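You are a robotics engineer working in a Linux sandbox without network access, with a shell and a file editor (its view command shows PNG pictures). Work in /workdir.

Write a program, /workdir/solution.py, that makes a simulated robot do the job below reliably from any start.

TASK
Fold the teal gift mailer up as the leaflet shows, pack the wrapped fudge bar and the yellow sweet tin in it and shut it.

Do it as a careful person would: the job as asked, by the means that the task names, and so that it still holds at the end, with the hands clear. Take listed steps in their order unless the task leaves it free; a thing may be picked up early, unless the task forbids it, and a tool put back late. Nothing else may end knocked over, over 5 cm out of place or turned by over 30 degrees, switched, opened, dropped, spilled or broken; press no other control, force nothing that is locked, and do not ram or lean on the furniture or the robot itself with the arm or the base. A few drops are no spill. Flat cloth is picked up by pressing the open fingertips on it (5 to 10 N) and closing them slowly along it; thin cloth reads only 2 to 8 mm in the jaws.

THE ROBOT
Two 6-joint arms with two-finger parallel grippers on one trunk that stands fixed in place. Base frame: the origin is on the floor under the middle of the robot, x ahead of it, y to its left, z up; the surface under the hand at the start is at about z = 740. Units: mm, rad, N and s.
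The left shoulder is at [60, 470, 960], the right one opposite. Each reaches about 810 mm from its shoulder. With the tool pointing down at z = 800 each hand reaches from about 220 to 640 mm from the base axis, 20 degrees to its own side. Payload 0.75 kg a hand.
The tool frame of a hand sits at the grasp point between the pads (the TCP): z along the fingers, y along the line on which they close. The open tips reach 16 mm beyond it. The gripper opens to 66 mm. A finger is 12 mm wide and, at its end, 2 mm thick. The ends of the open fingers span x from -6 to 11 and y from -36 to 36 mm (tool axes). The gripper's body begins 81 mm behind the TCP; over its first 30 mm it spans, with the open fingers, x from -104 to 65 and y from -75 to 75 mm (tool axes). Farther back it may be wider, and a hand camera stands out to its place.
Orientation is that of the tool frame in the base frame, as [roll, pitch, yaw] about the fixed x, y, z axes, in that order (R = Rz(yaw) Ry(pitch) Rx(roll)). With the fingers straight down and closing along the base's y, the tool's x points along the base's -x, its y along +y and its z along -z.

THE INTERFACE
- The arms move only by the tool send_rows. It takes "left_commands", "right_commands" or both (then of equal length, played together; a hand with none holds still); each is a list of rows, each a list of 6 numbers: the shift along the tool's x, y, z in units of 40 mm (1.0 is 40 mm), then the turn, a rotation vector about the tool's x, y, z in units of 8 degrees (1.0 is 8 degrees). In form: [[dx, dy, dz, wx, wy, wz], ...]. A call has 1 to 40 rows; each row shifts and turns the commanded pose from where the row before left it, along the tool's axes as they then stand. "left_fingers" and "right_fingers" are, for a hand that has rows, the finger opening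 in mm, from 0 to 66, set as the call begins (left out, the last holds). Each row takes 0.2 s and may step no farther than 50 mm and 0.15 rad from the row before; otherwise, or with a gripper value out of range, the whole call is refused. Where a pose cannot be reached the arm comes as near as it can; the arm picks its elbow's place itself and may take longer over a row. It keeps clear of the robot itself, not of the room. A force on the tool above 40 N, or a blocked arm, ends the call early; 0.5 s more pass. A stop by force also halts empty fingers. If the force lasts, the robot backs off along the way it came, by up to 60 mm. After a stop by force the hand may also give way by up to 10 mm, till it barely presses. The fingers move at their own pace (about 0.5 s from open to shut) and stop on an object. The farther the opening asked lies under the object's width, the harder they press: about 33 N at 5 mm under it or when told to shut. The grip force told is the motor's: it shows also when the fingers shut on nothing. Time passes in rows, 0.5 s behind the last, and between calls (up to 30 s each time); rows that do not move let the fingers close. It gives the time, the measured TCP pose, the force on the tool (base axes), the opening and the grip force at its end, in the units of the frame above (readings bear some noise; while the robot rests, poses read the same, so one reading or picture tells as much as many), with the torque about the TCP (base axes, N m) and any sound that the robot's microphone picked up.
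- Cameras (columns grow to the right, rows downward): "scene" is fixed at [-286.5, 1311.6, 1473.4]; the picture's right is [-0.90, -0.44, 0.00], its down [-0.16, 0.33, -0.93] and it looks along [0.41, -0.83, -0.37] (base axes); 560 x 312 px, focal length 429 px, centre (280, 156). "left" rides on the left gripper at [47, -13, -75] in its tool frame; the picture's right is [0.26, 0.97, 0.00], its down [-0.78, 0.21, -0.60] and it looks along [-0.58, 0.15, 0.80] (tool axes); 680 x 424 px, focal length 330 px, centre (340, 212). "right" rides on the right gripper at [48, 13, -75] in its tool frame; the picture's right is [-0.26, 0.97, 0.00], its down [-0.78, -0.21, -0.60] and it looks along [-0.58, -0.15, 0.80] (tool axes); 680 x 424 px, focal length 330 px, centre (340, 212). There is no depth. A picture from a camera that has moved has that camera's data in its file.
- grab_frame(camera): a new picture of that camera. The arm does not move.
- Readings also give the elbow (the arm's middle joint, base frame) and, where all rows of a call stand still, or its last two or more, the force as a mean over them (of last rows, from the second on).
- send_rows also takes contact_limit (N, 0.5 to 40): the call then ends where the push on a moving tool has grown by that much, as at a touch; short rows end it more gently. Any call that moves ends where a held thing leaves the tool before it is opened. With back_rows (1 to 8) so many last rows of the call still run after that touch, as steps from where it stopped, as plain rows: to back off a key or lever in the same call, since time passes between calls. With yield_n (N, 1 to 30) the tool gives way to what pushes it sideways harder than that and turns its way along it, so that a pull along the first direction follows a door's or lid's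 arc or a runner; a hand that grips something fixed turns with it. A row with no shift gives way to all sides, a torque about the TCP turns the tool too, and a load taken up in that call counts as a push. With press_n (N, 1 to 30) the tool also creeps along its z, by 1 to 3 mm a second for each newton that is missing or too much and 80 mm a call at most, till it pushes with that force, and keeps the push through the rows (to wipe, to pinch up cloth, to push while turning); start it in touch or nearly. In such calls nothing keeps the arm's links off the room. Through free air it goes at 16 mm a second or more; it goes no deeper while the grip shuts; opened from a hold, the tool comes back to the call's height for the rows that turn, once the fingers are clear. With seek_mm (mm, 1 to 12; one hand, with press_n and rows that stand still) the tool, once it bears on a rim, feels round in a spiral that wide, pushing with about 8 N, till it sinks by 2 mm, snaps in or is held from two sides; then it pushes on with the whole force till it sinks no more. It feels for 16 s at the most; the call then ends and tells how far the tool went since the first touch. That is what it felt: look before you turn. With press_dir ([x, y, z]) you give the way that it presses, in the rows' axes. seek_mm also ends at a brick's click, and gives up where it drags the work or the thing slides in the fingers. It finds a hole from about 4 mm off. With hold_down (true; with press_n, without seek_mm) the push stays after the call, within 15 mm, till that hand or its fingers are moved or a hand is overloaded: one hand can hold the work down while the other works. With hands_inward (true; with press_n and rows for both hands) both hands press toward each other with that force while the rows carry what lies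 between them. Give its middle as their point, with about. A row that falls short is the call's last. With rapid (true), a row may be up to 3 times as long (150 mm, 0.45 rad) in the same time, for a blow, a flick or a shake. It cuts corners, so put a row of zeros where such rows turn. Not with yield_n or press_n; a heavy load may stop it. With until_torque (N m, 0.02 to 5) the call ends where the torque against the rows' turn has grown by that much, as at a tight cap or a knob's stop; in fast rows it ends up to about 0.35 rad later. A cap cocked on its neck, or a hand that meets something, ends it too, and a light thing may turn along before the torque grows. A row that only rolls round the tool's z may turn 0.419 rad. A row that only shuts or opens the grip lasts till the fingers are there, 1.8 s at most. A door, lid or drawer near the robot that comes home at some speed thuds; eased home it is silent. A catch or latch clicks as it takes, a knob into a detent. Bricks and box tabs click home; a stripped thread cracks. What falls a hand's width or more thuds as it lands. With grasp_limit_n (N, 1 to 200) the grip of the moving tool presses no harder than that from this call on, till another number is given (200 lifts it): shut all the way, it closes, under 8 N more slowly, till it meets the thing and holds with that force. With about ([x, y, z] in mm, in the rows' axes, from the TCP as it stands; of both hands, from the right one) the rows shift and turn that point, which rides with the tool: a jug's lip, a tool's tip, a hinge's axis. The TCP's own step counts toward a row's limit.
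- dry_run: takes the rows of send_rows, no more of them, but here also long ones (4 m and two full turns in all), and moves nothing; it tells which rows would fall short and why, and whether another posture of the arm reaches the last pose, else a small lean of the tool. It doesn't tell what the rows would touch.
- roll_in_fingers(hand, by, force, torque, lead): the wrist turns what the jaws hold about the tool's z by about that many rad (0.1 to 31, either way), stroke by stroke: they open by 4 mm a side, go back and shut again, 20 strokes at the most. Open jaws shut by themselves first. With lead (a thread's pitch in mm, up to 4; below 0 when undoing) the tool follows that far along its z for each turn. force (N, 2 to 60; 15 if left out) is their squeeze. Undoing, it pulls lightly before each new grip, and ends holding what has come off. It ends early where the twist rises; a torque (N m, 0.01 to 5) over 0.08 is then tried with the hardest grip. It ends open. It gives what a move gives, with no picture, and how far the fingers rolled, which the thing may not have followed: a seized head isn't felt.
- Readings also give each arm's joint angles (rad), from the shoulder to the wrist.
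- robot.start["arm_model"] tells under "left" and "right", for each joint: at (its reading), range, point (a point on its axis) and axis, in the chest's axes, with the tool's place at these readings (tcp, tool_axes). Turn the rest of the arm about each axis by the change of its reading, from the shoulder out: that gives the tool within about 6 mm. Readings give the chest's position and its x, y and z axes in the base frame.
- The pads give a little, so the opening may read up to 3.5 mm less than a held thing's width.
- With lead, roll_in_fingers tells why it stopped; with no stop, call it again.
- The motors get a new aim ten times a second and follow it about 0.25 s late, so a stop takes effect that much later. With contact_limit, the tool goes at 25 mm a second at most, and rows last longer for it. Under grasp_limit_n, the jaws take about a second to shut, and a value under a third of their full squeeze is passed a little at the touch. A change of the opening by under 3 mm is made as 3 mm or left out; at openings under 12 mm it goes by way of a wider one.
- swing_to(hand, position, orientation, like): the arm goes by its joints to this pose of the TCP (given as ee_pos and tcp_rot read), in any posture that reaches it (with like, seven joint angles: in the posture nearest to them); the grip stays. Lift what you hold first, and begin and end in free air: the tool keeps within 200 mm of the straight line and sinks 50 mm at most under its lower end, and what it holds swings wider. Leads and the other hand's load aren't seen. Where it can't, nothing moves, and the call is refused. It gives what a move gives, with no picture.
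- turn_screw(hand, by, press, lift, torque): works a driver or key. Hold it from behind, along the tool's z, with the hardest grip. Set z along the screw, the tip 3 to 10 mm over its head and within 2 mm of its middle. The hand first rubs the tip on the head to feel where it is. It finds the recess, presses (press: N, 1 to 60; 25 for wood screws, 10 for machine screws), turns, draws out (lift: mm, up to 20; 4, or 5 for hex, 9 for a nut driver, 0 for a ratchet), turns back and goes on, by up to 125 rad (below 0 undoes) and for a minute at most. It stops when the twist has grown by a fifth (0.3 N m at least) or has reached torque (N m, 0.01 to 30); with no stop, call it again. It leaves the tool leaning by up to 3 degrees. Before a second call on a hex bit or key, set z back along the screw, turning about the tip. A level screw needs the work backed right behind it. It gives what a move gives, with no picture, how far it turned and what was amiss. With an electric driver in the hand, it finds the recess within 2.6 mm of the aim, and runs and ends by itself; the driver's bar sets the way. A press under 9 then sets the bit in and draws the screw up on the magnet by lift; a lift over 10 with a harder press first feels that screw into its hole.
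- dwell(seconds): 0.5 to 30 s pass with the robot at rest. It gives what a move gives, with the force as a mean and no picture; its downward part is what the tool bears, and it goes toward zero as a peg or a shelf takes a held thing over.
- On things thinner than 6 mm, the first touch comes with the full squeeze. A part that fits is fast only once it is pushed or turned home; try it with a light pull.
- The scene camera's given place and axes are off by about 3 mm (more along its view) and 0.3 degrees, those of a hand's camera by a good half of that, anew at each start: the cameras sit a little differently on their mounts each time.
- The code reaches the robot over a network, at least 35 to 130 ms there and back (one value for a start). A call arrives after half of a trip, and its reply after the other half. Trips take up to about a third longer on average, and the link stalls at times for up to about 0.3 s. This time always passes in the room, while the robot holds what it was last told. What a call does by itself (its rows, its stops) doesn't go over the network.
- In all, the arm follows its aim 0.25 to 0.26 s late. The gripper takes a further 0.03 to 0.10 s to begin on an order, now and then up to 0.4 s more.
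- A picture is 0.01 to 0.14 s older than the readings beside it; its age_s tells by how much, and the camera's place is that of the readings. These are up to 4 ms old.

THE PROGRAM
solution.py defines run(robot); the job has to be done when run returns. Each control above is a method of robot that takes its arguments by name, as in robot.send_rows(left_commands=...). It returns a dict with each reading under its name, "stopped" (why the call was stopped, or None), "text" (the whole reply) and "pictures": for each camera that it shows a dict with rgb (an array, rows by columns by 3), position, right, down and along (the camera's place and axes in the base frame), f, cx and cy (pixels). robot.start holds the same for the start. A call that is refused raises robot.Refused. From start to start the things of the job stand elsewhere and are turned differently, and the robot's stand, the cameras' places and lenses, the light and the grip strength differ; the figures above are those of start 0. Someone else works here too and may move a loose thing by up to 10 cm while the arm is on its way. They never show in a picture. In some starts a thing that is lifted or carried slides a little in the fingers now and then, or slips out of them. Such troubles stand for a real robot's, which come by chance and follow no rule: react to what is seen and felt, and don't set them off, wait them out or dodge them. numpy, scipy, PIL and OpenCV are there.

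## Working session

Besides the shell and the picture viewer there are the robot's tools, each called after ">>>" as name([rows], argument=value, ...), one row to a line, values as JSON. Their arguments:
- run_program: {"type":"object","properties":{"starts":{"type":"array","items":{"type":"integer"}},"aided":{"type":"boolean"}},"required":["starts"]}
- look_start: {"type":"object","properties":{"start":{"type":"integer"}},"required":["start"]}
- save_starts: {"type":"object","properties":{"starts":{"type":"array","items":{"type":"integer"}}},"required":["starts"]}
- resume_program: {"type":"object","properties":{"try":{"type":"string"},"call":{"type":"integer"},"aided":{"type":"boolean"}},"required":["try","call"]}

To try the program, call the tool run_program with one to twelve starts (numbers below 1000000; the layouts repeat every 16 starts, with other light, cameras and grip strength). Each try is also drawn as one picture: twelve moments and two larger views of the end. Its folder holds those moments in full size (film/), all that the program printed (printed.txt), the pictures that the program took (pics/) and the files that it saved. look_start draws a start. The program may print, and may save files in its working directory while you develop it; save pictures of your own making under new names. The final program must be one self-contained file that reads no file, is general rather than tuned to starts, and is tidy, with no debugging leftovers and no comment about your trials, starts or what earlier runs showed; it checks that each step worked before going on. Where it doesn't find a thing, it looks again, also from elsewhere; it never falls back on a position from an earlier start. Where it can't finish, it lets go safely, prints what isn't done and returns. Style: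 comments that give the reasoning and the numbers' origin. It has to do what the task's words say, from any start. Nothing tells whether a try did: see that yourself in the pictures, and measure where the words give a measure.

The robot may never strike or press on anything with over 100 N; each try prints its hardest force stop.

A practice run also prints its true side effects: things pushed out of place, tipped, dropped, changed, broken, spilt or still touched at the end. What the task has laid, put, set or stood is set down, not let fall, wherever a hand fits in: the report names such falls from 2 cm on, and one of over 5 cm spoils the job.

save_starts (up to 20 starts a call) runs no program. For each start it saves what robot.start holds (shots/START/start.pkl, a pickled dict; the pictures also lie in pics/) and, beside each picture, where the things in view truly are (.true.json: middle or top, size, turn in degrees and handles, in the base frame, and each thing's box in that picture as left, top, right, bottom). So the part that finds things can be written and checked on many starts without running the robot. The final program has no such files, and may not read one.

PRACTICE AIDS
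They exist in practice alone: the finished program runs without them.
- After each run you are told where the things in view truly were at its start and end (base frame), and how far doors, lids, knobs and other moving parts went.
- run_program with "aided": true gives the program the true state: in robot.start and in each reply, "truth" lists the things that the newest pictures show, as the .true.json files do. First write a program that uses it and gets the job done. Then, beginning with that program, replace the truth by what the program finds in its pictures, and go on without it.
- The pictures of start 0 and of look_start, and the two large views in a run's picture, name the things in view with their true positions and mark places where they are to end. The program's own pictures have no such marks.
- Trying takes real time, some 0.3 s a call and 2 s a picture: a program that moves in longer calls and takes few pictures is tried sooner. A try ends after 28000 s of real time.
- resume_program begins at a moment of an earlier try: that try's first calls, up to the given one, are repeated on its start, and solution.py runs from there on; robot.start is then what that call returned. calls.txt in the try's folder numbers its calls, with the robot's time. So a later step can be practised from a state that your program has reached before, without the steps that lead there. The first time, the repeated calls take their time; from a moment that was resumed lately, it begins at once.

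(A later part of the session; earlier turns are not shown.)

```bash
cd /workdir && cat src/k_work.py
```

```text
# ---------------------------------------------------------------- basic moves on the mailer

def leaning(azimuth, tilt, roll=0):
    """Tool axes of a hand that leans by tilt toward an azimuth.

    With roll 0 the fingers are abreast and the camera is below; with roll +-90 one lies over the other.
    """
    return rz(azimuth - 180) @ ry(-tilt) @ DOWN @ rz(roll)


def stacked(azimuth, tilt, camera=180):
    """One finger over the other, with the camera toward an azimuth. Also the lower finger's sign."""
    roll = 90 if sind(camera - azimuth) * (leaning(0, 0, 90)[1, 0]) > 0 else -90
    return leaning(azimuth, tilt, roll), int(np.sign(leaning(0, 0, roll)[0, 1]))


def finger_at(point, R, sign, opening):
    """The pose that puts the tip of one finger (sign: its side along the tool's y) at a point."""
    return Pose(np.asarray(point, float) - R[:, 1] * sign * opening / 2, R)


def steps(first, last, size=5):
    return np.linspace(first, last, int(np.ceil(abs(last - first) / size)) + 1)


def press(rig, poses, force=12.0):
    """Come straight down on the card at {hand: pose} and lean on it."""
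    rig.place({h: p.moved(UP * 8) for h, p in poses.items()}, 100, fingers={h: 0 for h in poses}, within=2)
    rig.move({h: [p, h.loaded(p, -UP * force)] for h, p in poses.items()}, 25)


def let_go(rig, hands, rise=40):
    """Take the load off first, so that the card isn't dragged."""
    rig.move({h: [h.tip(), h.tip().moved(UP * 10), h.tip().moved(UP * rise)] for h in hands}, 60)


def slide(rig, goal, spots, lean=25):
    """Drag the flat blank toward a goal with fingertips pressed on it at {hand: (x, y)}."""
    def on(hand, pose):
        return Pose(pose @ (*spots[hand], CARD), leaning(hand.side * 110, lean))

    start = rig.box.pose
    travel(rig, {h: on(h, start).moved(UP * 60) if h in spots else parked(h) for h in rig.hands}, {h: 0 for h in spots})
    press(rig, {h: on(h, start) for h in spots}, 5)
    way = [start.toward(goal, u) for u in np.linspace(0, 1, 20)]
    rig.move({h: [h.loaded(on(h, b), 4.5 * unit(on(h, b).p - on(h, a).p) - 5 * UP) for a, b in zip(way, way[1:])] for h in spots}, 80)
    say(rig, 'slid', goal, list(spots))
    let_go(rig, list(spots), 60)
    rig.box = Mailer(goal, rig.box.angles)


def curl(rig, hand, box, name, length, along, angle=32, weight=22, squeeze=12, camera=180):
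    """Bend a flat panel up: one finger stands behind its crease, the other squeezes its edge, and the hand rocks."""
    _, _, out, _ = PANELS[name]
    out = box.pose.R @ out
    azimuth = np.degrees(np.arctan2(out[1], out[0]))
    span = min(length + 7, 66)
    edge = box.pose @ (Mailer(flat(0, 0, 0)).on(name, length - 2, along) - UP * TABLE)
    foot = edge - out * span + UP * CARD
    R, outer = stacked(azimuth, 4.5, camera)
    start = finger_at(edge + out * 7, R, outer, span)

    def rocked(tilt, force):
        R = stacked(azimuth, tilt, camera)[0]
        return hand.loaded(finger_at(foot, R, -outer, span), -UP * force, foot)

    travel(rig, {rig.other(hand): parked(rig.other(hand)), hand: start.moved(UP * 60)}, {hand: span})
    rig.place({hand: start.moved(UP * 6)}, 80)
    # The outer finger comes down on the table and nudges the blank, so it is sure to lie against the edge.
    nudge = [hand.loaded(start.moved(-out * d), -UP * 5) for d in (0, 11)]
    rig.move({hand: nudge + [hand.loaded(finger_at(edge, stacked(azimuth, 2.5, camera)[0], outer, span), -UP * weight)]}, 25)
    say(rig, 'down', box.pose, [hand])
    rig.move({hand: rocked(2, weight)}, fingers={hand: span - 12}, rest=3, grasp_limit_n=squeeze)
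    width = hand.opening
    rig.move({hand: [rocked(a, weight) for a in steps(2, -angle)[1:]]}, 60, rest=3)
    say(rig, 'curled %.1f %.1f' % (width, hand.opening), box.pose, [hand])
    rig.move({hand: rocked(-angle, 9)})        # opening drives the lower finger down, so most of the load goes first
    rig.move({hand: rocked(-angle, 0)}, fingers={hand: 66}, rest=2, grasp_limit_n=200)
    let_go(rig, [hand], 50)
    say(rig, 'free', box.pose, [hand])


def sweep(box, name, keys, azimuth, opening=0, camera=180):
    """Poses that keep the lower fingertip on a panel's outer face, through (angle, radius, along, tilt) keys."""
    poses = []
    for a, b in zip(np.array(keys, float), np.array(keys[1:], float)):
        for u in np.linspace(0, 1, int(abs(b[0] - a[0]) / 5) + 2)[1:]:
            angle, radius, along, tilt = a + (b - a) * u
            R, lower = stacked(azimuth, tilt, camera)
            poses.append(finger_at(box.folded({name: angle}).on(name, radius, along, 0 if opening else 1), R, lower, opening))
    return poses


def raise_back(rig, box):
    left, right = rig.hands
    yaw = box.pose.yaw()
    hold = Pose(box.pose @ (15, 0, CARD), stacked(-88, 38)[0])
    R, lower = stacked(88, 60)
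    start = finger_at(box.pose @ (280, 10, 4.5), R, lower, 66)
    travel(rig, {right: hold.moved(UP * 60), left: start.moved(UP * 50)}, {left: 66, right: 0})
    press(rig, {right: hold}, 16)
    rig.place({left: start}, 80)
    rig.move({left: [finger_at(box.pose @ p, R, lower, 66) for p in ((266, 10, 4.5), (240, 10, 10))]}, 40)
    say(rig, 'under', box.pose, [left, right])
    keys = [(3, 186, 10, 60), (15, 188, 10, 60), (30, 190, 10, 58), (50, 192, 10, 55), (75, 194, 10, 50), (100, 195, 10, 45), (112, 195, 10, 45)]
    for a, b in zip(keys, keys[1:]):
        rig.move({left: sweep(box, "back", [a, b], 88, 66)}, 60)
        say(rig, str(b), box.pose, [left])
    rig.dwell(10)
    rig.move({left: sweep(box, "back", [keys[-1], keys[-2], keys[-3], (45, 200, 10, 55), (40, 240, 10, 55)], 88, 66)}, 100)
    say(rig, 'off', box.pose, [left, right])
    let_go(rig, [right], 30)


def felt_angle(hand, box, name, opening, sign):
    """The angle of a panel whose outer face touches this fingertip."""
    _, crease, out, _ = PANELS[name]
    tip = hand.tip() @ (0, sign * opening / 2, 0)
    d = box.folded({name: 0}).frame(name).inv() @ tip - crease
    return np.degrees(np.arctan2(d[2], d @ out) + (CARD / 2 + (0 if opening else 1)) / np.hypot(d[2], d @ out))


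def dragged(box, holder, hold):
    """The mailer, moved as far as the fingertips that press on it have given way since hold."""
    return Mailer(box.pose.moved((holder.tip().p - hold.p) * (1, 1, 0)), box.angles)


def crease_back(rig, box):
    left, right = rig.hands
    hold = Pose(box.pose @ (-50, -80, CARD), leaning(box.pose.yaw() - 146, 43, 105))
    keys = [(35, 200, -40, 70), (40, 140, -50, 70), (60, 125, -55, 70), (80, 80, -55, 65), (100, 72, -40, 55), (138, 72, -35, 45)]
    travel(rig, {right: hold.moved(UP * 50), left: sweep(box, "back", keys[:1] * 2, 88)[0]}, {left: 0, right: 0})
    press(rig, {right: hold}, 20)
    hold = right.tip()
    rig.move({left: sweep(box, "back", keys, 88)}, 70)
    pin, lower = left.goal(), stacked(88, 45)[1]
    for force in (7, 11, 15):
        say(rig, 'felt %.0f' % felt_angle(left, dragged(box, right, hold), "back", 0, lower), box.pose, [left, right])
        if felt_angle(left, dragged(box, right, hold), "back", 0, lower) > 137:
            break
        rig.move({left: left.loaded(pin, -UP * force)}, 40, rest=1)
    # From here on the folding finger pins the mailer by itself, and the lid needs the holder's room.
    box = dragged(box, right, hold)
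    rig.box = box.folded({"back": 138})
    say(rig, 'pinned %.0f' % felt_angle(left, box, "back", 0, lower), box.pose, [left, right])
    let_go(rig, [right], 10)
    travel(rig, {right: parked(right)})
    down = sweep(box, "back", [(156, 72, -35, 45)] * 2, 88)[0]
    rig.move({left: left.loaded(down, -UP * 21)}, 40, rest=2)
    say(rig, 'down %.0f' % (left.tip().p[2] - down.p[2]), box.pose, [left])
    rig.dwell(2)
    rig.move({left: sweep(box, "back", [(145, 72, -35, 45), (90, 72, -40, 55), (25, 110, -50, 55)], 88)}, 80)
    say(rig, 'off', box.pose, [left, right])
    let_go(rig, [left], 60)
    say(rig, 'back', box.pose, [left])


def raise_front(rig, box):
    left, right = rig.hands
    yaw = box.pose.yaw()
    hold = Pose(box.pose @ (18, 75, CARD), leaning(yaw + 90, 40, 90))
    azimuth = -85
    R, lower = stacked(azimuth, 60)
    start = finger_at(box.pose @ (-122, 45, 4.5), R, lower, 66)
    travel(rig, {left: hold.moved(UP * 70), right: start.moved(UP * 50)}, {left: 0, right: 66})
    press(rig, {left: hold}, 20)
    hold = left.tip()
    rig.place({right: start}, 80)
    rig.move({right: [finger_at(box.pose @ p, R, lower, 66) for p in ((-108, 45, 4.5), (-98, 45, 8))]}, 40)
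    keys = [(10, 45, 45, 60), (30, 47, 45, 60), (60, 48, 45, 60), (90, 48, 45, 55), (135, 48, 45, 50)]
    for a, b in zip(keys, keys[1:]):
        say(rig, str(a), box.pose, [left, right])
        rig.move({right: sweep(box, "front", [a, b], azimuth, 66)}, 50)
    key = keys[-1]
    for _ in range(4):                        # the soft arm gives way, so the wall is pushed on till it is felt to be there
        short = 146 - felt_angle(right, dragged(box, left, hold), "front", 66, lower)
        say(rig, 'short %.0f' % short, box.pose, rig.hands)
        if short < 1.5 or key[0] >= 170:
            break
        last, key = key, (min(key[0] + short + 2, 170), *key[1:])
        rig.move({right: sweep(box, "front", [last, key], azimuth, 66)}, 40, rest=1)
    rig.dwell(2)
    rig.move({right: sweep(box, "front", [key, (90, 50, 45, 50), (50, 70, 45, 50)], azimuth, 66)}, 80)
    let_go(rig, [left, right], 70)
    say(rig, 'front', box.pose, [right])


def front_grip(hand, box, lean=32, along=38, depth=30):
    """The pose that pinches the standing front wall from above, leaning to the hand's own side."""
    wall = box.frame("front")
    # On the flat blank the fingers would lie level, pointing at the crease.
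    R = wall.R @ ry(-90) @ rz(90 * hand.side) @ DOWN @ ry(lean)
    return Pose(box.on("front", HEIGHT - depth, hand.side * along, -CARD / 2), R)


def take_front(rig, hand, box):
    grip = front_grip(hand, box.folded({'front': 88}), 32 if abs(box.pose.yaw()) < 30 else 12)
    above = grip.moved(-grip.R[:, 2] * 60)
    travel(rig, {hand: above}, {hand: 34})
    rig.place({hand: grip}, 80)
    rig.grip({hand: 0}, 4)
    say(rig, 'gripped %.1f' % hand.opening, box.pose, [hand])
    if not grips_card(hand):
        raise Failed("the front wall is not in the fingers")
    hand.holds = grip


def grips_card(hand):
    """One or two layers of card read 1.8 to 5.5 mm."""
    return 0.9 < hand.opening < 7


def grips_front(hand, box):
    """Whether the hand still has the front wall, about where it took it."""
    return grips_card(hand) and front_grip(hand, box).gap(hand.tip())[0] < 22


def drop_front(rig, hand):
    rig.move({hand: hand.holds}, 30)
    rig.grip({hand: 30}, 3)
    rig.move({hand: hand.goal().moved(-hand.goal().R[:, 2] * 60)}, 100, free=True)
    hand.holds = None


def carry_box(rig, hand, box, goal):
    grip = box.pose.inv() @ hand.holds
    hand.holds = goal @ grip
    rig.move({hand: [box.pose.toward(goal, u).moved(UP * 2) @ grip for u in np.linspace(0, 1, 12)] + [hand.holds]}, 100, rest=1)
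    box.pose = goal
    say(rig, 'carried', box.pose, [hand])


def fold_ear(rig, hand, box, wall, goal=158):
    name, back = (wall + " ear", hand.side), 1 if wall == "back" else -1

    def path(*keys):
        poses = []
        for angle in steps(*keys):
            radius, height, tilt, azimuth = (np.interp(angle, (-42, 0, 90, 150), v) for v in (
                (50, 38, 37, 37), (29, 26, 17, 14), (58, 58, 52, 50), (92, 95, 100, 90 + 18 * back)))
            poses += sweep(box, name, [(angle, radius, back * (WALL + height), tilt)] * 2, box.pose.yaw() + hand.side * azimuth, 0, 0)
        return poses

    start = path(-42, -42)[0]
    travel(rig, {hand: start.moved(-start.R[:, 2] * 35)}, {hand: 0})
    rig.place({hand: start}, 80)
    keys = (-42, 10, 60, 100, goal)
    for a, b in zip(keys, keys[1:]):
        rig.move({hand: path(a, b)}, 50)
        say(rig, str(b), box.pose, [hand])
    away = path(goal, 60)
    rig.move({hand: away + [away[-1].moved(-start.R[:, 2] * 50)]}, 80)
    say(rig, 'ear', box.pose, rig.hands)


def raise_side(rig, hand, box):
    holder, side = rig.other(hand), hand.side
    grip, azimuth = holder.holds, box.pose.yaw() + side * 90
    R, lower = stacked(azimuth, 60, 0)
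    start = finger_at(box.pose @ (0, side * 232, 5), R, lower, 66)
    travel(rig, {hand: start.moved(UP * 40)}, {hand: 66})
    rig.place({hand: start}, 60)
    edge = box.pose @ Pose((0, -side * SIDE, 0), np.eye(3))
    rig.move({holder: edge @ Pose((0, 0, 1), rx(side * 5)) @ edge.inv() @ grip}, 40)
    say(rig, 'lifted', box.pose, rig.hands)
    rig.move({hand: [finger_at(box.pose @ (0, side * y, z), R, lower, 66) for y, z in ((210, 5), (190, 9))]}, 40)
    say(rig, 'under', box.pose, rig.hands)
    rig.move({holder: [grip, holder.loaded(grip, -UP * 14)]}, 30)
    keys = [(5, 102, 0, 60), (30, 104, 0, 60), (60, 106, 0, 60), (90, 106, 0, 60), (115, 106, 0, 60)]
    for a, b in zip(keys, keys[1:]):
        say(rig, str(a[0]), box.pose, [hand])
        rig.move({hand: sweep(box, ("outer", side), [a, b], azimuth, 66, 0)}, 60)
    say(rig, 'up', box.pose, [hand])
    rig.move({hand: sweep(box, ("outer", side), [keys[-1], (60, 112, 0, 60), (45, 160, 0, 60)], azimuth, 66, 0)}, 80)
    say(rig, 'side', box.pose, [hand])


def over_side(hand, box, y, z, tilt, opening):
    """Fingers astride a side wall, the inner one at (y, z)."""
    R, outer = stacked(box.pose.yaw() + hand.side * 90, tilt, 0)
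    return finger_at(box.pose @ (-2, hand.side * y, z), R @ ry(7), -outer, opening)


def roll_side(rig, hand, box):
    holder = rig.other(hand)
    rig.move({holder: holder.loaded(holder.holds, -UP * 14)}, 30)
    if box.angles["top", hand.side] + box.angles["inner", hand.side] < 60:
        opening, keys = 55, [(190, 80, 15), (140, 96, 19), (100, 104, 24), (70, 100, 26), (48, 84, 28), (42, 68, 28)]
    else:                                     # rolled before and sprung out, it leans lower
        opening, keys = 45, [(105, 100, 25), (102, 63, 25), (51, 63, 25)]
    travel(rig, {hand: over_side(hand, box, *keys[0], opening)}, {hand: opening})
    rig.move({hand: [over_side(hand, box, *key, opening) for key in keys[1:]]}, 70)
    say(rig, 'over', box.pose, [hand])
    for key in (42, 46, 15, 50), (50, 30, 0, 40), (61, 32, 0, 29), (71, 36, 0, 19):
        rig.move({hand: over_side(hand, box, *key)}, 50, {hand: key[3]})
        say(rig, str(key), box.pose, [hand])


def lock_side(rig, hand, box):
    def tilted(pose, tilt, y, z):
        pivot = box.pose @ Pose((0, hand.side * y, z), np.eye(3))
        return pivot @ Pose((0, 0, 0), rx(hand.side * tilt)) @ pivot.inv() @ pose

    heard = rig.clicks
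    for _ in range(8):
        rig.move({hand: over_side(hand, box, 80, 38, 0, 10)}, 50, {hand: 16}, rest=1)
        rig.grip({hand: 0}, 3)
        grip = hand.tip()
        say(rig, 'pinched %.1f' % hand.opening, box.pose, [hand])
        if hand.opening > 10:
            rig.move({hand: tilted(grip, -14, 90, 38).moved(UP * 3)}, 40, rest=2)
            say(rig, 'lifted %.1f' % hand.opening, box.pose, [hand])
            rig.move({hand: grip}, 40, rest=1)
            say(rig, 'level %.1f' % hand.opening, box.pose, [hand])
        rig.move({hand: hand.loaded(tilted(grip, 18, 90, 62), -UP * 14)}, 40, rest=2)
        say(rig, 'tilted', box.pose, [hand])
        rig.move({hand: tilted(grip, 18, 90, 62)}, 30)
        if rig.clicks > heard:
            break
    rig.move({hand: [over_side(hand, box, 70, z, 0, 30) for z in (45, 85)]}, 80, {hand: 30})
    say(rig, 'open', box.pose, [hand])


def press_top(rig, hand, box):
    on = Pose(box.pose @ (-2, hand.side * 82.5, 66), box.pose.R @ ry(-20) @ rz(hand.side * 90) @ DOWN)
    travel(rig, {hand: on.moved(UP * 30)}, {hand: 0})
    press(rig, {hand: on}, 20)
    say(rig, 'pressed', box.pose, [hand])
    let_go(rig, [hand])
    say(rig, 'off', box.pose, [hand])


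def stand_back(rig, hand, box, goal=97):
    """Bring back wall and lid upright with the pad of an open finger, reaching in behind the wing."""
    def pose(angle):
        R = leaning(box.pose.yaw() + hand.side * 90, 70)
        return finger_at(box.folded({"back": angle}).on("lid", 65, hand.side * 66), R, hand.side, 66)

    start = pose(box.angles["back"] - 14)
    travel(rig, {hand: start.moved(-start.R[:, 2] * 85)}, {hand: 66})
    rig.move({hand: [start] + [pose(a) for a in steps(box.angles["back"] - 14, goal)]}, 70, rest=1)
    say(rig, 'stood', box.pose, [hand])
    rig.move({hand: [pose(70), pose(70).moved(-start.R[:, 2] * 85)]}, 90)
    say(rig, 'off', box.pose, [hand])
```

```bash
cd /workdir && cat src/h_things.py src/l_close.py
```

```text
# ---------------------------------------------------------------- the fudge bar and the tin

THICK = 18.0
# length, width, and a grip in N; the fudge's stays under the 7 N that dents soft food
THINGS = {"tin": (70, 46, 15), "fudge": (96, 36, 4)}


def find_labels(view, floor):
    """Poses of the things whose white label, about 57 x 36 mm and on top, is in full view."""
    soft = view.soft + 6
    warmth = (soft[..., 0] - soft[..., 2]) / soft.sum(-1)          # the labels are 0.11 under the wood
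    table = project(np.mgrid[220:721:5, -300:361:5, TABLE:TABLE + 1].reshape(3, -1).T, view.camera, view.pic)[0]
    table = table[at_pixels(view.clear.astype("u1"), table) > 0]
    if len(table) < 100:
        return {}
    wood = np.median(at_pixels(warmth, table))
    plain = (tealness(view.soft) < 0.12) & (soft.max(-1) > 45) & (view.hidden == 0)
    found, near_hidden = [], cv2.dilate(view.hidden, np.ones((5, 5), "u1"))
    for level in wood + vec(-0.08, -0.055, -0.03, -0.005):         # the hand's shadow warms a label by up to 0.08
        white = cv2.morphologyEx(ndi.binary_fill_holes(plain & (warmth < level)).astype("u1"), cv2.MORPH_OPEN, np.ones((5, 5), "u1"))
        for contour in cv2.findContours(white, cv2.RETR_EXTERNAL, cv2.CHAIN_APPROX_NONE)[0]:
            rim = on_plane(rays(cv2.convexHull(contour)[:, 0], view.pic), view.camera, floor + THICK)[:, :2].astype("f4")
            m = cv2.moments(rim)
            if not 1200 < m["m00"] < 2700:
                continue
            spread, axes = np.linalg.eigh(np.array([[m["mu20"], m["mu11"]], [m["mu11"], m["mu02"]]]) / m["m00"])
            yaw = (np.degrees(np.arctan2(axes[1, 1], axes[0, 1])) + 90) % 180 - 90
            pose = Pose((m["m10"] / m["m00"], m["m01"] / m["m00"], floor), rz(yaw))
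            inside, ends = (project(pose @ [(x, y, THICK) for x in (-a, a) for y in (-b, b)], view.camera, view.pic)[0]
                            for a, b in ((18, 11), (32, 11)))
            label, around = (np.median(at_pixels(warmth, uv)) for uv in (inside, ends))
            if at_pixels(near_hidden, np.vstack([ends, contour[:, 0]]), 1).any() or not 1.4 < np.sqrt(spread[1] / spread[0]) < 1.8:
                continue
            # the tin's label is an oval (0.79 of its frame) on yellow, the bar's fills its frame and lies on tan
            name, low, high = ("tin", 0.18, 1) if m["m00"] < 0.87 * np.prod(cv2.minAreaRect(rim)[1]) else ("fudge", 0.07, 0.24)
            if low < around - label < high:
                found.append((abs(level - label - 0.05), name, pose))
    return {name: pose for _, name, pose in sorted(found, key=lambda f: -f[0])}     # the best-suited level counts


def spot_things(rig, hand):
    """Take a picture and note where the things in it lie, on the table or in the mailer."""
    view = take_view(rig, hand)
    found = find_labels(view, TABLE)
    found.update({name: pose for name, pose in find_labels(view, TABLE + CARD).items() if on_floor(rig.box, pose)})
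    rig.things.update(found)
    noted(rig, view, found)
    return found


def on_floor(box, thing):
    return (np.abs((box.pose.inv() @ thing.p)[:2]) < (WALL, SIDE)).all()


def find_thing(rig, name):
    """Look where a thing was last seen, then all over the left of the table."""
    hand = rig.left
    spots = [vec(x, y, TABLE) for x, y in ((330, 160), (500, 120), (320, 280), (480, 250), (350, 30), (560, 0), (600, 180))]
    travel(rig, {rig.right: parked(rig.right)})
    for spot in ([rig.things[name].p] if name in rig.things else []) + spots:
        pose = overlook(hand, spot, 340, -30)
        if hand.reaches(pose) and clearance(balls(hand, hand.solve(pose)[0], 66), obstacles(rig.box), balls(rig.right, rig.right.aim, 66)) > 15:
            travel(rig, {hand: pose}, {hand: 66}, rest=3)
            if name in spot_things(rig, hand):
                return rig.things[name]
    raise Failed("the %s was not found" % name)


def holding(hand, name):
    return abs(hand.opening - THINGS[name][1] + 1) < 4


def pick(rig, name, grips):
    """Take a thing by its long sides, with the first of some fingertip poses in its frame that the arm reaches.

    Returns that grip, or None if the thing is not in the fingers.
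    """
    hand, thing = rig.left, find_thing(rig, name)
    grip = next((g for g in grips if hand.reaches(thing @ g) and hand.reaches((thing @ g).moved(UP * 50))), None)
    if grip is None:
        raise Failed("the %s is out of reach" % name)
    travel(rig, {hand: thing @ grip @ Pose((25, 0, -80), np.eye(3))}, {hand: 66}, rest=3)
    # a last look from close by, as someone may have moved it meanwhile
    again = spot_things(rig, hand).get(name)
    if again is None or np.linalg.norm(again.p - thing.p) > 20:
        return None
    if again.R[:, 0] @ thing.R[:, 0] < 0:
        again = again @ Pose((0, 0, 0), rz(180))
    rig.place({hand: [backed(again @ grip, 35), again @ grip]}, 60)
    rig.grip({hand: 0}, 14, grasp_limit_n=THINGS[name][2])      # under so light a limit the jaws shut slowly
    say(rig, 'picked %s %.1f' % (name, hand.opening))
    if holding(hand, name):
        return grip
    release(rig, hand, 66)
    return None


def release(rig, hand, opening):
    rig.grip({hand: opening}, 3, grasp_limit_n=200)
    rig.move({hand: hand.goal().moved(UP * 50)}, 100)


def put_aside(rig, name, place):
    """Carry a thing to a place, just high enough to pass over the other one. Tells whether it got there."""
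    hand, lift = rig.left, UP * (THICK + 6)
    # leaning along the thing, the hand reaches farther
    grip = pick(rig, name, [Pose((0, 0, 5 + abs(lean) / 12), ry(-lean) @ DOWN) for lean in (0, 12, -12, 24, -24, 36, -36, 48)])
    if grip is None:
        return False
    rig.move({hand: [hand.goal().moved(lift), (place @ grip).moved(lift)]}, 120)
    if holding(hand, name):
        rig.move({hand: place @ grip}, 30, rest=1)
    arrived = holding(hand, name)
    release(rig, hand, 66)
    rig.things[name] = place
    return arrived and np.linalg.norm(find_thing(rig, name).p - place.p) < 15


def clear_table(rig):
    """The blank needs the middle of the table, so both things go to its near left corner."""
    names, places = list(THINGS), [flat(298, y, 0) for y in (325, 255)]
    for _ in range(10):
        for name in names:
            if name not in rig.things:
                find_thing(rig, name)
        name = min(names, key=lambda n: places[0].gap(rig.things[n])[0])       # so that the place is sure to be free
        if attempt(rig, lambda: put_aside(rig, name, places[0])):
            names.remove(name)
            places.pop(0)
        if not names:
            return
    raise Failed("the table could not be cleared")


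# ---------------------------------------------------------------- packing and shutting

def across(hand, box, pitch, tilt):
    """Tool axes with the jaws across the lid's crease, pitched to the front and tilted to the hand's own side."""
    return box.pose.R @ ry(-pitch) @ rz(90 * hand.side) @ DOWN @ ry(tilt)


def from_side(hand, box, name, radius, along, tilt=90, off=-CARD / 2):
    """Fingers astride the lid or the tuck flap, reaching in from the hand's side."""
    pitch = box.angles["back"] - 90 + box.angles["lid"] + (box.angles["tuck"] if name == "tuck" else 0)
    return Pose(box.on(name, radius, hand.side * along, off), across(hand, box, pitch, tilt))


def open_lid(rig, hand, box, goal=-65):
    def pose(angle):
        return from_side(hand, box.folded({"lid": angle}), "lid", 80, 62, 75)

    travel(rig, {hand: backed(pose(0), 85)}, {hand: 50})
    rig.move({hand: pose(0)}, 100, free=True)
    rig.move({hand: [pose(a) for a in steps(0, goal)]}, 80, {hand: 10}, rest=1)
    say(rig, 'bent', box.pose, rig.hands)
    rest = pose(0.6 * goal + 4)
    rig.move({hand: [pose(a) for a in steps(goal, 0.6 * goal + 4)] + [backed(rest, 85)]}, 90, {hand: 50})
    say(rig, 'off', box.pose, rig.hands)


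def pack(rig, name, edge, y, lean, gap, along=0):
    hand, width, grip = rig.left, THINGS[name][1], Pose((-along, 0, 6), DOWN)
    box = rig.box
    if not pick(rig, name, [grip]):
        return
    goal = box.pose @ Pose((edge, y, CARD + gap), ry(-lean)) @ Pose((np.sign(lean) * width / 2, 0, 0), rz(-90)) @ grip
    over = goal.moved(UP * 76 - box.pose.R[:, 0] * 10)
    rig.move({hand: [hand.goal().moved(UP * 76), over]}, 120, free=True)
    rig.place({hand: goal.moved(UP * 66)}, 80)
    say(rig, 'over %.1f' % hand.opening, box.pose, [hand])
    if not holding(hand, name):
        return release(rig, hand, 66)
    rig.move({hand: goal}, 50, rest=1)
    say(rig, 'in', box.pose, [hand])
    things(rig, box)
    loose = goal.moved(-box.pose.R[:, 0] * np.sign(lean) * 2)
    rig.move({hand: loose}, 20, {hand: width + 8}, rest=2, grasp_limit_n=200)
    rig.move({hand: [loose.moved(UP * 30 - box.pose.R[:, 0] * lean / 4), loose.moved(UP * 100 - box.pose.R[:, 0] * 15)]}, 60)
    say(rig, 'out', box.pose, [hand])
    things(rig, box)
    rig.things[name] = goal @ grip.inv()


def fold_tuck(rig, hand, box, goal=145):
    def pose(tuck):
        return from_side(hand, box.folded({"tuck": tuck}), "tuck", 36, 52, 78)

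    tuck = box.angles["tuck"]
    travel(rig, {hand: backed(pose(tuck), 95)}, {hand: 50})
    rig.place({hand: pose(tuck)}, 100, within=2)
    rig.grip({hand: 0}, 3)
    say(rig, 'pinched %.1f' % hand.opening, box.pose, [hand])
    if not grips_card(hand):
        raise Failed("the tuck flap is not in the fingers")
    keys = [tuck, 50, 90, 120, goal]
    for a, b in zip(keys, keys[1:]):
        rig.move({hand: [pose(k) for k in steps(a, b)]}, 100)
        say(rig, str(b), box.pose, [hand])
    rest = 0.6 * goal - 4
    rig.move({hand: [pose(a) for a in steps(goal, rest)]}, 120)
    rig.move({hand: [pose(rest), backed(pose(rest), 95)]}, 80, {hand: 30})
    say(rig, 'off', box.pose, [hand])


def at_wing(hand, box, out, ahead=34.4):
    """Open jaws at the lid's side edge, the front fingertip so far outside the wing's crease and ahead of the lid."""
    return from_side(hand, box, "lid", 58, 76.7 + out, 75, 33 - ahead)


def take_lid(rig, hand, box):
    travel(rig, {hand: at_wing(hand, box, 68)}, {hand: 66})
    rig.place({hand: at_wing(hand, box, -25)}, 100, within=2)
    rig.grip({hand: 0}, 4)
    say(rig, 'lid held %.1f' % hand.opening, box.pose, [hand])
    if not grips_card(hand):
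        raise Failed("the lid is not in the fingers")
    rig.move({hand: [at_wing(hand, box.folded({"lid": a}), -25) for a in steps(box.angles["lid"], 2)]}, 60, rest=1)
    hand.holds = hand.goal()
    say(rig, 'upright', box.pose, [hand])


def drop_lid(rig, hands, box):
    if hands:
        rig.grip({h: 66 for h in hands}, 2)
        rig.move({h: at_wing(h, box, 68) for h in hands}, 100)
    for hand in hands:
        hand.holds = None
    say(rig, 'dropped', box.pose, hands)


def fold_wing(rig, hand, box, opening=0):
    travel(rig, {hand: at_wing(hand, box, 68, -22)}, {hand: 66})
    rig.place({hand: at_wing(hand, box, 36, -22)}, 80, within=2)
    for a, b in (-15, 30), (30, 60), (60, 95), (95, 125):
        rig.move({hand: [at_wing(hand, box, 39 * cosd(t), 39 * sind(t) + 3) for t in steps(a, b)]}, 60)
        say(rig, str(b), box.pose, [hand])
    rig.move({hand: at_wing(hand, box, -25)}, 30, {hand: opening}, rest=4)
    say(rig, 'pinched %.1f' % hand.opening, box.pose, [hand])
    if not grips_card(hand):
        raise Failed("the wing is not in the fingers")
    hand.holds = hand.goal()


def shut(rig, hand, box):
    holder = rig.other(hand)

    def axes(lid, pitch):
        return across(hand, box, pitch, np.interp(lid, (0, 55), (40, 0))) @ rz(180)

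    def astride(lid, tuck, on_tuck=33, on_lid=38):
        m = box.folded({"lid": lid, "tuck": tuck})
        front, back = m.on("tuck", on_tuck, hand.side * 15), m.on("lid", 103.5 - on_lid, hand.side * 15)
        span = box.pose.R.T @ (back - front)
        return Pose((front + back) / 2, axes(lid, np.degrees(np.arctan2(span[2], span[0])))), np.linalg.norm(span)

    def on_lid(lid, radius, pitch, opening=66):
        return finger_at(box.folded({"lid": lid}).on("lid", radius, hand.side * 15), axes(lid, pitch), hand.side, opening)

    hold = Pose(box.pose @ (0, holder.side * 86, 67), across(holder, box, 0, 55))
    lid = box.angles["lid"]
    angles = np.linspace(min(lid - 8, 25), 35, 4)
    keys = np.c_[angles, np.interp(angles, (0, 17, 35), (88, 82, 66)), np.interp(angles, (0, 17, 35), (-38, -35, -18))]
    travel(rig, {holder: hold.moved(UP * 40), hand: backed(on_lid(*keys[0]), 70)}, {holder: 0, hand: 66})
    press(rig, {holder: hold}, 16)
    rig.place({hand: on_lid(*keys[0])}, 80, within=2)
    for a, b in zip(keys, keys[1:]):
        rig.move({hand: [on_lid(*k) for k in np.linspace(a, b, 4)]}, 50)
        say(rig, str(b), box.pose, [hand])
    pose, opening = astride(37, 114)
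    rig.move({hand: pose}, 60, {hand: opening}, rest=2)
    say(rig, 'astride', box.pose, [hand])
    for a, b in (37, 55), (55, 63), (63, 72), (72, 77):
        rig.move({hand: [astride(t, 114, *np.array([np.interp(t, (63, 77), v) for v in ((33, 20), (38, 46))]))[0] for t in steps(a, b)]}, 50, rest=1)
        say(rig, str(b), box.pose, [hand])
    keys = [(77, 58, 12), (79, 62, -3), (84, 66, -8), (90, 66, -10)]
    for a, b in zip(keys, keys[1:]):
        rig.move({hand: [on_lid(*k, 48) for k in np.linspace(a, b, 4)[1:]]}, 50, {hand: 48}, rest=1)
        say(rig, str(b), box.pose, [hand])
    rig.move({hand: hand.loaded(on_lid(91, 66, -10, 48), -UP * 10)}, 30, rest=2)
    say(rig, 'pressed', box.pose, [hand])
    let_go(rig, [hand], 30)
    say(rig, 'off', box.pose, [hand])
    let_go(rig, [holder], 70)


def press_lid(rig, hand, box):
    """Press the lid's front edge down, so that the tuck flap is all the way in."""
    home = Pose(box.folded({"lid": 90}).on("lid", 92, 0), across(hand, box, 0, 0) @ rz(180))
    travel(rig, {rig.other(hand): parked(rig.other(hand)), hand: home.moved(UP * 45)}, {hand: 0})
    rig.move({hand: [home, hand.loaded(home, -UP * 14)]}, 30, rest=2)
    say(rig, 'home', box.pose, [hand])
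    let_go(rig, [hand], 70)
    say(rig, 'shut', box.pose, [hand])
```

```bash
cd /workdir && cat src/c_blank.py src/d_survey.py; cat tools/ed.py tools/locks.py
```

```text
# ---------------------------------------------------------------- the flat blank
# The mailer's frame: origin under the middle of its floor, x toward the lid, y to the left.

CARD = 2.8
# Left half of the blank's outline in mm, measured in rectified pictures.
HALF_OUTLINE = np.array([
    (272, 0), (272, 50), (270.3, 58), (265.6, 65.1), (258.4, 69.8), (250, 71.5), (218.5, 71.5), (218.5, 76.7),
    (211.5, 76.7), (194, 128), (161.5, 128), (150, 120.5), (140, 113), (130, 103), (122, 91), (118, 80),
    (117.5, 76.7), (114.2, 76.7), (114.2, 85), (112, 85), (111, 109), (97.5, 133), (60, 133), (56.5, 129),
    (56.5, 85), (54.3, 85), (54.3, 149.3), (50.3, 149.3), (50.3, 156), (48, 215), (-48, 215), (-50.3, 156),
    (-50.3, 149.3), (-54.3, 149.3), (-54.3, 85), (-56.5, 85), (-56.5, 129), (-60, 133), (-97.5, 133),
    (-111, 109), (-112, 85), (-114.2, 85), (-114.2, 10), (-107, 7), (-104, 0)], float)
OUTLINE = np.vstack([HALF_OUTLINE, (HALF_OUTLINE * (1, -1))[-2:0:-1]])


def tealness(rgb):
    """About 0.5 on the card and -0.2 on the wood, whatever the light."""
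    f = rgb.astype("f4") + 6
    return (f[..., 1] + f[..., 2] - 2 * f[..., 0]) / f.sum(-1)


def project(points, camera, pic):
    """Pixels (array indices) and depths of points, for a camera pose in their frame."""
    c = (np.asarray(points, float) - camera.p) @ camera.R
    depth = np.maximum(c[..., 2:], 1.0)
    return c[..., :2] / depth * pic["f"] + (pic["cx"] - 0.5, pic["cy"] - 0.5), c[..., 2]


def rays(pixels, pic):
    uv = (np.asarray(pixels, float) + 0.5 - (pic["cx"], pic["cy"])) / pic["f"]
    return np.c_[uv, np.ones(len(uv))]


def on_plane(directions, camera, height):
    d = directions @ camera.R.T
    return camera.p + d * ((height - camera.p[2]) / np.minimum(d[:, 2], -0.05))[:, None]


def pixels_of(mask, most):
    v, u = np.nonzero(mask)
    pick = np.linspace(0, len(u) - 1, min(most, len(u))).astype(int)
    return np.c_[u[pick], v[pick]]


def finger_corners(sign, opening):
    """Corners of a finger's hull in the tool frame, measured with the other hand's camera."""
    out = []
    for z, x0, x1, y0, y1 in ((16, -2, 8.5, 0, 1.5), (-40, -19, 22, 3.5, 22), (-68, -28, 32, 5, 27)):
        out += [(x, sign * (opening / 2 + y), z) for x in (x0, x1) for y in (y0, y1)]
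    return np.array(out)


def finger_mask(pic, margin=9):
    """Where a hand camera's own fingers hide the view."""
    mask = np.zeros(pic.get("size") or pic["rgb"].shape[:2], "u1")
    if "hand" in pic:
        for sign in (1, -1):
            uv, _ = project(finger_corners(sign, pic["opening"]), pic["hand"].mount, pic)
            cv2.fillConvexPoly(mask, cv2.convexHull(np.clip(uv, -5000, 5000).astype("i4")), 1)
        mask = cv2.dilate(mask, cv2.getStructuringElement(cv2.MORPH_ELLIPSE, (2 * margin + 1,) * 2))
    return mask > 0


def card_and_wood(pic):
    """Masks of the mailer (without the leaflet's small drawings) and of what clearly is not card."""
    soft = cv2.GaussianBlur(pic["rgb"], (0, 0), 1.2)
    teal, bright, seen = tealness(soft), soft.max(-1), ~finger_mask(pic)
    card = ndi.binary_opening((teal > 0.25) & (bright > 30) & seen, np.ones((3, 3)))
    labels, _ = ndi.label(card)
    sizes = np.bincount(labels.ravel())
    sizes[0] = 0
    return (sizes > 0.1 * sizes.max())[labels] & card, (teal < -0.05) & (bright > 50) & seen


def outline_distance():
    """Signed distance to the blank's outline, as a function of points in its frame."""
    mask = np.zeros((900, 900), "u1")
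    cv2.fillPoly(mask, [np.round((OUTLINE[:, ::-1] + 450) * 16).astype("i4")], 1, shift=4)
    field = ndi.distance_transform_edt(1 - mask) - ndi.distance_transform_edt(mask)
    return lambda p: ndi.map_coordinates(field, (p[:, :2] + 450).T, order=1, mode="nearest")


DISTANCE = outline_distance()


def blank_rays(pic):
    """Rays through the card's rim, through the card, and through the wood around it."""
    card, wood = card_and_wood(pic)
    rim = card & ~ndi.binary_erosion(card, border_value=1) & ndi.binary_dilation(wood, iterations=4)
    around = wood & (ndi.distance_transform_edt(~card) < 40)
    return [rays(pixels_of(m, n), pic) for m, n in ((rim, 300), (card, 200), (around, 200))]


def misfit(rim, card, wood):
    return np.r_[DISTANCE(rim), np.maximum(DISTANCE(card), 0), np.minimum(DISTANCE(wood), 0)]


def search_blank(pic, camera):
    """Best pose of the flat blank for one picture, from no guess; with its mean misfit in mm."""
    points = [on_plane(r, camera, TABLE + CARD) for r in blank_rays(pic)]
    if len(points[0]) < 100:
        return None, np.inf
    middle = np.median(points[1], 0)

    def residual(x):
        back = flat(*x).inv()
        return misfit(*(back @ p for p in points))

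    seeds = [(*(middle - rz(yaw) @ (dx, dy, 0))[:2], yaw)
             for yaw in range(-180, 180, 12) for dx in range(-60, 181, 30) for dy in range(-120, 121, 30)]
    seeds.sort(key=lambda x: np.minimum(np.abs(residual(x)), 40).mean())
    fits = [least_squares(residual, x, loss="cauchy", f_scale=6, max_nfev=25).x for x in seeds[:5]]
    scores = [np.minimum(np.abs(residual(x)), 20).mean() for x in fits]
    return flat(*fits[int(np.argmin(scores))]), min(scores)


def nudged(camera, x):
    """A camera pose shifted by x[:3] mm and turned by x[3:] / 300 rad, which moves the view alike."""
    return Pose(camera.p + x[:3], rot(x[3:] / 300) @ camera.R)


def rim_points(step=3.0):
    points, normals = [], []
    for a, b in zip(OUTLINE, np.roll(OUTLINE, -1, 0)):
        along, length = unit(b - a), np.linalg.norm(b - a)
        for u in np.arange(2, length - 1.9, step):
            points.append((*(a + along * u), CARD))
            normals.append((along[1], -along[0], 0))
    return np.array(points), np.array(normals)


def find_rim(pic, camera, points, normals, reach):
    """Where card turns to wood along each normal, within reach pixels of where it is expected."""
    uv, depth = project(points, camera, pic)
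    along = project(points + np.cross(normals, UP), camera, pic)[0] - uv
    across = np.c_[along[:, 1], -along[:, 0]] / np.maximum(np.linalg.norm(along, axis=1), 1e-6)[:, None]
    across *= np.sign(((project(points + normals, camera, pic)[0] - uv) * across).sum(1))[:, None]
    steps = np.arange(-reach - 3, reach + 3.01, 0.5)
    grid = (uv[:, None] + across[:, None] * steps[:, None]).astype("f4")
    line = cv2.remap(cv2.GaussianBlur(pic["rgb"].astype("f4"), (0, 0), 0.7), grid, None, cv2.INTER_LINEAR)
    hidden = cv2.remap(finger_mask(pic).astype("u1"), grid, None, cv2.INTER_NEAREST, borderValue=1).any(1)
    teal, colour = tealness(line), line[..., 1:].mean(-1) - line[..., 0]
    half = (colour[:, :2].mean(1) + colour[:, -2:].mean(1)) / 2
    k, i = np.argmax(colour < half[:, None], 1).clip(1), np.arange(len(uv))
    offset = steps[k - 1] + 0.5 * (colour[i, k - 1] - half) / (colour[i, k - 1] - colour[i, k] + 1e-6)
    good = (depth > 0) & ~hidden & (teal[:, 0] > 0.2) & (teal[:, -1] < 0) & (np.abs(offset) <= reach)
    return points[good], (uv + across * offset[:, None])[good], across[good]


def view_of_blank(pic, camera):
    """Refine a camera pose in the flat blank's frame. Returns it with its whitening matrix, or None."""
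    directions = blank_rays(pic)
    if len(directions[0]) < 100:
        return None

    def rough(x):
        cam = nudged(camera, x)
        return np.r_[misfit(*(on_plane(d, cam, CARD) for d in directions)), x[:3] / 5, x[3:] / 8]

    x = np.zeros(6)
    for scale in (20, 6, 2):
        x = least_squares(rough, x, loss="cauchy", f_scale=scale, x_scale=5, max_nfev=25).x
    camera = nudged(camera, x)
    for reach in (8, 4, 2.5):
        points, found, across = find_rim(pic, camera, *rim_points(), reach)
        if len(points) < 100:
            return None
        fit = least_squares(lambda x: ((project(points, nudged(camera, x), pic)[0] - found) * across).sum(1),
                            np.zeros(6), loss="cauchy", f_scale=reach / 5)
        camera = nudged(camera, fit.x)
    if np.median(np.abs(fit.fun)) > 0.8:
        return None
    # Errors along one edge go together, so they count as 1.5 px each; the readings add 0.5 mm.
    spread = np.linalg.inv(fit.jac.T @ fit.jac + 1e-4 * np.eye(6)) * 1.5 ** 2 + np.diag([0.25] * 3 + [0.1] * 3)
    return camera, np.linalg.cholesky(np.linalg.inv(spread)).T


# Likely size of an arm's errors: six joint zeros, the camera's shift and turn on its mount (the
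# task sheet's figures), and the shift of the arm's foot.
ERROR_SPREAD = np.r_[np.radians([1, 0.7, 0.7, 3, 3, 3]), [2] * 3, np.radians([0.25] * 3), [2.5] * 2]


def fit_arms(hands, views, breaks):
    """Fit joint zeros, camera mounts and the blank's poses to views (picture, camera, whitening).

    The blank lies anew from each view in breaks on. Returns its last pose and the misfit of the whole.
    """
    def apply(x):
        for hand, y in zip(hands, x[:28].reshape(2, 14) * ERROR_SPREAD):
            hand.zero, hand.shift = y[:6], vec(y[12], y[13], 0)
            hand.mount = Pose(hand.mount0.p + y[6:9], rot(y[9:12]) @ hand.mount0.R)
        return [flat(*b) for b in x[28:].reshape(-1, 3)]

    def residual(x):
        blanks, out = apply(x), []
        for i, (pic, seen, whiten) in enumerate(views):
            camera = blanks[np.searchsorted(breaks, i, "right")].inv() @ pic["hand"].camera(pic["q"])
            out.append(whiten @ np.r_[camera.p - seen.p, 300 * rotvec(camera.R @ seen.R.T)])
        return np.r_[np.ravel(out), x[:28]]

    guesses = [camera_pose(views[i][0]) @ views[i][1].inv() for i in [0] + breaks]
    start = np.r_[np.zeros(28), np.ravel([(*g.p[:2], g.yaw()) for g in guesses])]
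    fit = least_squares(residual, start, method="lm", ftol=1e-3)
    return apply(fit.x)[-1], 2 * fit.cost


def calibrate(hands, views):
    """Calibrate the arms, allowing for the blank having been moved between two views."""
    breaks, cost = [], fit_arms(hands, views, [])[1]
    while cost > 9 * len(views) and len(breaks) < 2:       # six numbers a view, each off by about 1
        tries = [sorted(breaks + [i]) for i in range(1, len(views)) if i not in breaks]
        costs = [fit_arms(hands, views, t)[1] for t in tries]
        if min(costs) > cost - 30:
            break
        breaks, cost = tries[int(np.argmin(costs))], min(costs)
    blank, cost = fit_arms(hands, views, breaks)
    note("calibration", len(views), breaks, round(cost))
    return blank, cost / len(views)


# ---------------------------------------------------------------- finding the blank, calibrating the arms

AIRSPACE = (250, -270, 860), (450, 330, 1050)     # for looking round: clear of the robot's platform and the leaflet


def parked(hand):
    """Out of the other hand's way, high enough for the lid and the leaflet."""
    return Pose((300, hand.side * 300 - 80, 1030), DOWN)


def viewpoint(hand, target, R, distance):
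    """The fingertip pose with axes R whose camera looks at target from so far."""
    camera = target - R @ hand.mount.R[:, 2] * distance
    return Pose(camera + R @ (TIP - hand.mount.p), R)


def overlook(hand, target, distance, yaw=0):
    """The steepest view of target that the arm reaches."""
    for pitch in range(30, -41, -10):
        pose = viewpoint(hand, target, rz(yaw) @ ry(pitch) @ DOWN, distance)
        pose.p = np.clip(pose.p, *AIRSPACE)
        if hand.reaches(pose):
            break
    return pose


def find_blank(rig):
    """A first idea of where the blank lies: the scene camera tells the right hand where to look."""
    scene = rig.robot.start["pictures"]["scene"]
    guess, _ = search_blank(scene, camera_pose(scene))
    spots = [vec(380, y, TABLE) for y in (-150, 0, -280)]      # a sweep over the table, if that fails
    for spot in ([guess @ (40, 0, 0)] if guess else []) + spots:
        pose = overlook(rig.right, spot, 370)
        travel(rig, {rig.left: parked(rig.left), rig.right: pose}, rest=2)
        pic = rig.look(rig.right)
        found, score = search_blank(pic, rig.right.camera(pic["q"]))
        if score < 5 and card_and_wood(pic)[0].sum() > 25000:     # half of the blank, at this distance
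            return found
    raise Failed("the mailer was not found")


def plan_views(hand, target, count):
    """Joint angles of the views of target that together tell the most about the arm's errors."""
    options = []
    for yaw in range(-105, 106, 30):
        for pitch in (-25, 0, 25, 50):
            for roll in (-40, -15, 15, 40):
                R = rz(yaw) @ ry(pitch) @ rx(roll) @ DOWN
                pose = viewpoint(hand, target, R, 270)
                pose.p = np.clip(pose.p, *AIRSPACE)
                camera = Pose(pose @ -TIP, R) @ hand.mount
                sight = (target - camera.p) @ camera.R
                if sight[2] < 0.95 * np.linalg.norm(sight) or unit(target - camera.p)[2] > -0.62:
                    continue
                q = hand.solve(pose)[0]
                wrist = hand.chain.links(q)[1][4]
                if hand.reaches(pose) and abs(q[3]) < 1.7 and abs(q[5]) < 2.6 and wrist[2] > 950:
                    options.append((q, view_jacobian(hand, q, target)))
    knowledge, chosen = np.eye(14), []
    while options and len(chosen) < count:
        best = max(range(len(options)), key=lambda i: np.linalg.slogdet(knowledge + options[i][1].T @ options[i][1])[1])
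        q, jac = options.pop(best)
        knowledge += jac.T @ jac
        chosen.append(q)
    tour = [hand.aim]
    while chosen:
        tour.append(chosen.pop(int(np.argmin([np.abs(q - tour[-1]).max() for q in chosen]))))
    return tour[1:]


def view_jacobian(hand, q, target):
    """How each of an arm's errors shifts (mm) and turns (0.3 degrees) the target in the camera's eyes."""
    tool, points, axes = hand.chain.links(q)
    eye, none = tool @ hand.mount.p, np.zeros(3)
    columns = [np.r_[np.cross(a, target - p), a] for p, a in zip(points, axes)]
    columns += [np.r_[a, none] for a in tool.R.T] + [np.r_[np.cross(a, target - eye), a] for a in tool.R.T]
    columns += [np.r_[a, none] for a in np.eye(3)[:2]]
    return np.array(columns).T * ERROR_SPREAD * np.repeat([1, 200], 3)[:, None]


def survey(rig):
    """Calibrate both arms on the flat blank and return its pose."""
    for _ in range(3):
        blank, views = find_blank(rig), []
        for hand in (rig.right, rig.left):
            other = rig.other(hand)
            travel(rig, {other: parked(other)})
            for q in plan_views(hand, blank @ (35, 0, 0), 7):
                travel(rig, {hand: hand.tip(q)}, rest=3)
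                pic = rig.look(hand)
                camera = hand.camera(pic["q"])
                view = view_of_blank(pic, blank.inv() @ camera)
                if view is None:                         # it may have been moved
                    found = search_blank(pic, camera)[0]
                    view = found and view_of_blank(pic, found.inv() @ camera)
                    blank = found if view else blank
                if view:
                    views.append((pic, *view))
        if all(sum(v[0]["hand"] is h for v in views) >= 5 for h in rig.hands):
            blank, misfit_per_view = calibrate(rig.hands, views)
            if misfit_per_view < 20:
                return blank
    raise Failed("the arms could not be calibrated on the blank")
def sub(f,a,b):
    f='/workdir/src/'+f+'.py'; s=open(f).read(); assert s.count(a)==1,(f,a,s.count(a)); open(f,'w').write(s.replace(a,b))
def cut(f,a,b,new=''):
    """replace from a up to (not including) b; b None = end of file"""
    f='/workdir/src/'+f+'.py'; s=open(f).read(); assert s.count(a)==1,(f,a,s.count(a)); i=s.index(a); j=s.index(b,i+1) if b else len(s); open(f,'w').write(s[:i]+new+s[j:])
import sys,glob,re
for d in sorted(sum((glob.glob('/workdir/runs/%s*'%a) for a in sys.argv[1:]),[])):
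    A={}; out=[]; n=0; side=None; mx={}
    for l in open(d+'/log.txt',errors='ignore'):
        if l.startswith('== locking'): side=l.split()[3][0]; n=0; out.append('\n %s %s:'%(d[-11:],side))
        elif l.startswith('=='): side=None
        p=l.split('|')
        if len(p)>1 and ' seen ' not in l:
            for k,v in re.findall(r'(\w+) (-?\d+)',p[1]): A[k]=int(v)
        if side and 'click' in l: out.append('CLICK')
        if side and ' (42, 46' in l: out.append('BW%d FE%d BE%d T%d'%(A['BW'],A[side+'FE'],A[side+'BE'],A[side+'T']))
        if side and ' (71, 36' in l: out.append('T%d I%d'%(A[side+'T'],A[side+'I']))
        if side and 'pinched' in l:
            n+=1
            if n==1: out.append(p[0].split('pinched')[1].strip()+' BW%d FW%d'%(A['BW'],A['FW']))
            if n<5: out.append('%d'%A[side+'T'])
        if side and 'tilted' in l and n<5: out.append('>%d'%A[side+'T'])
    print(*out,end='')
print()
```

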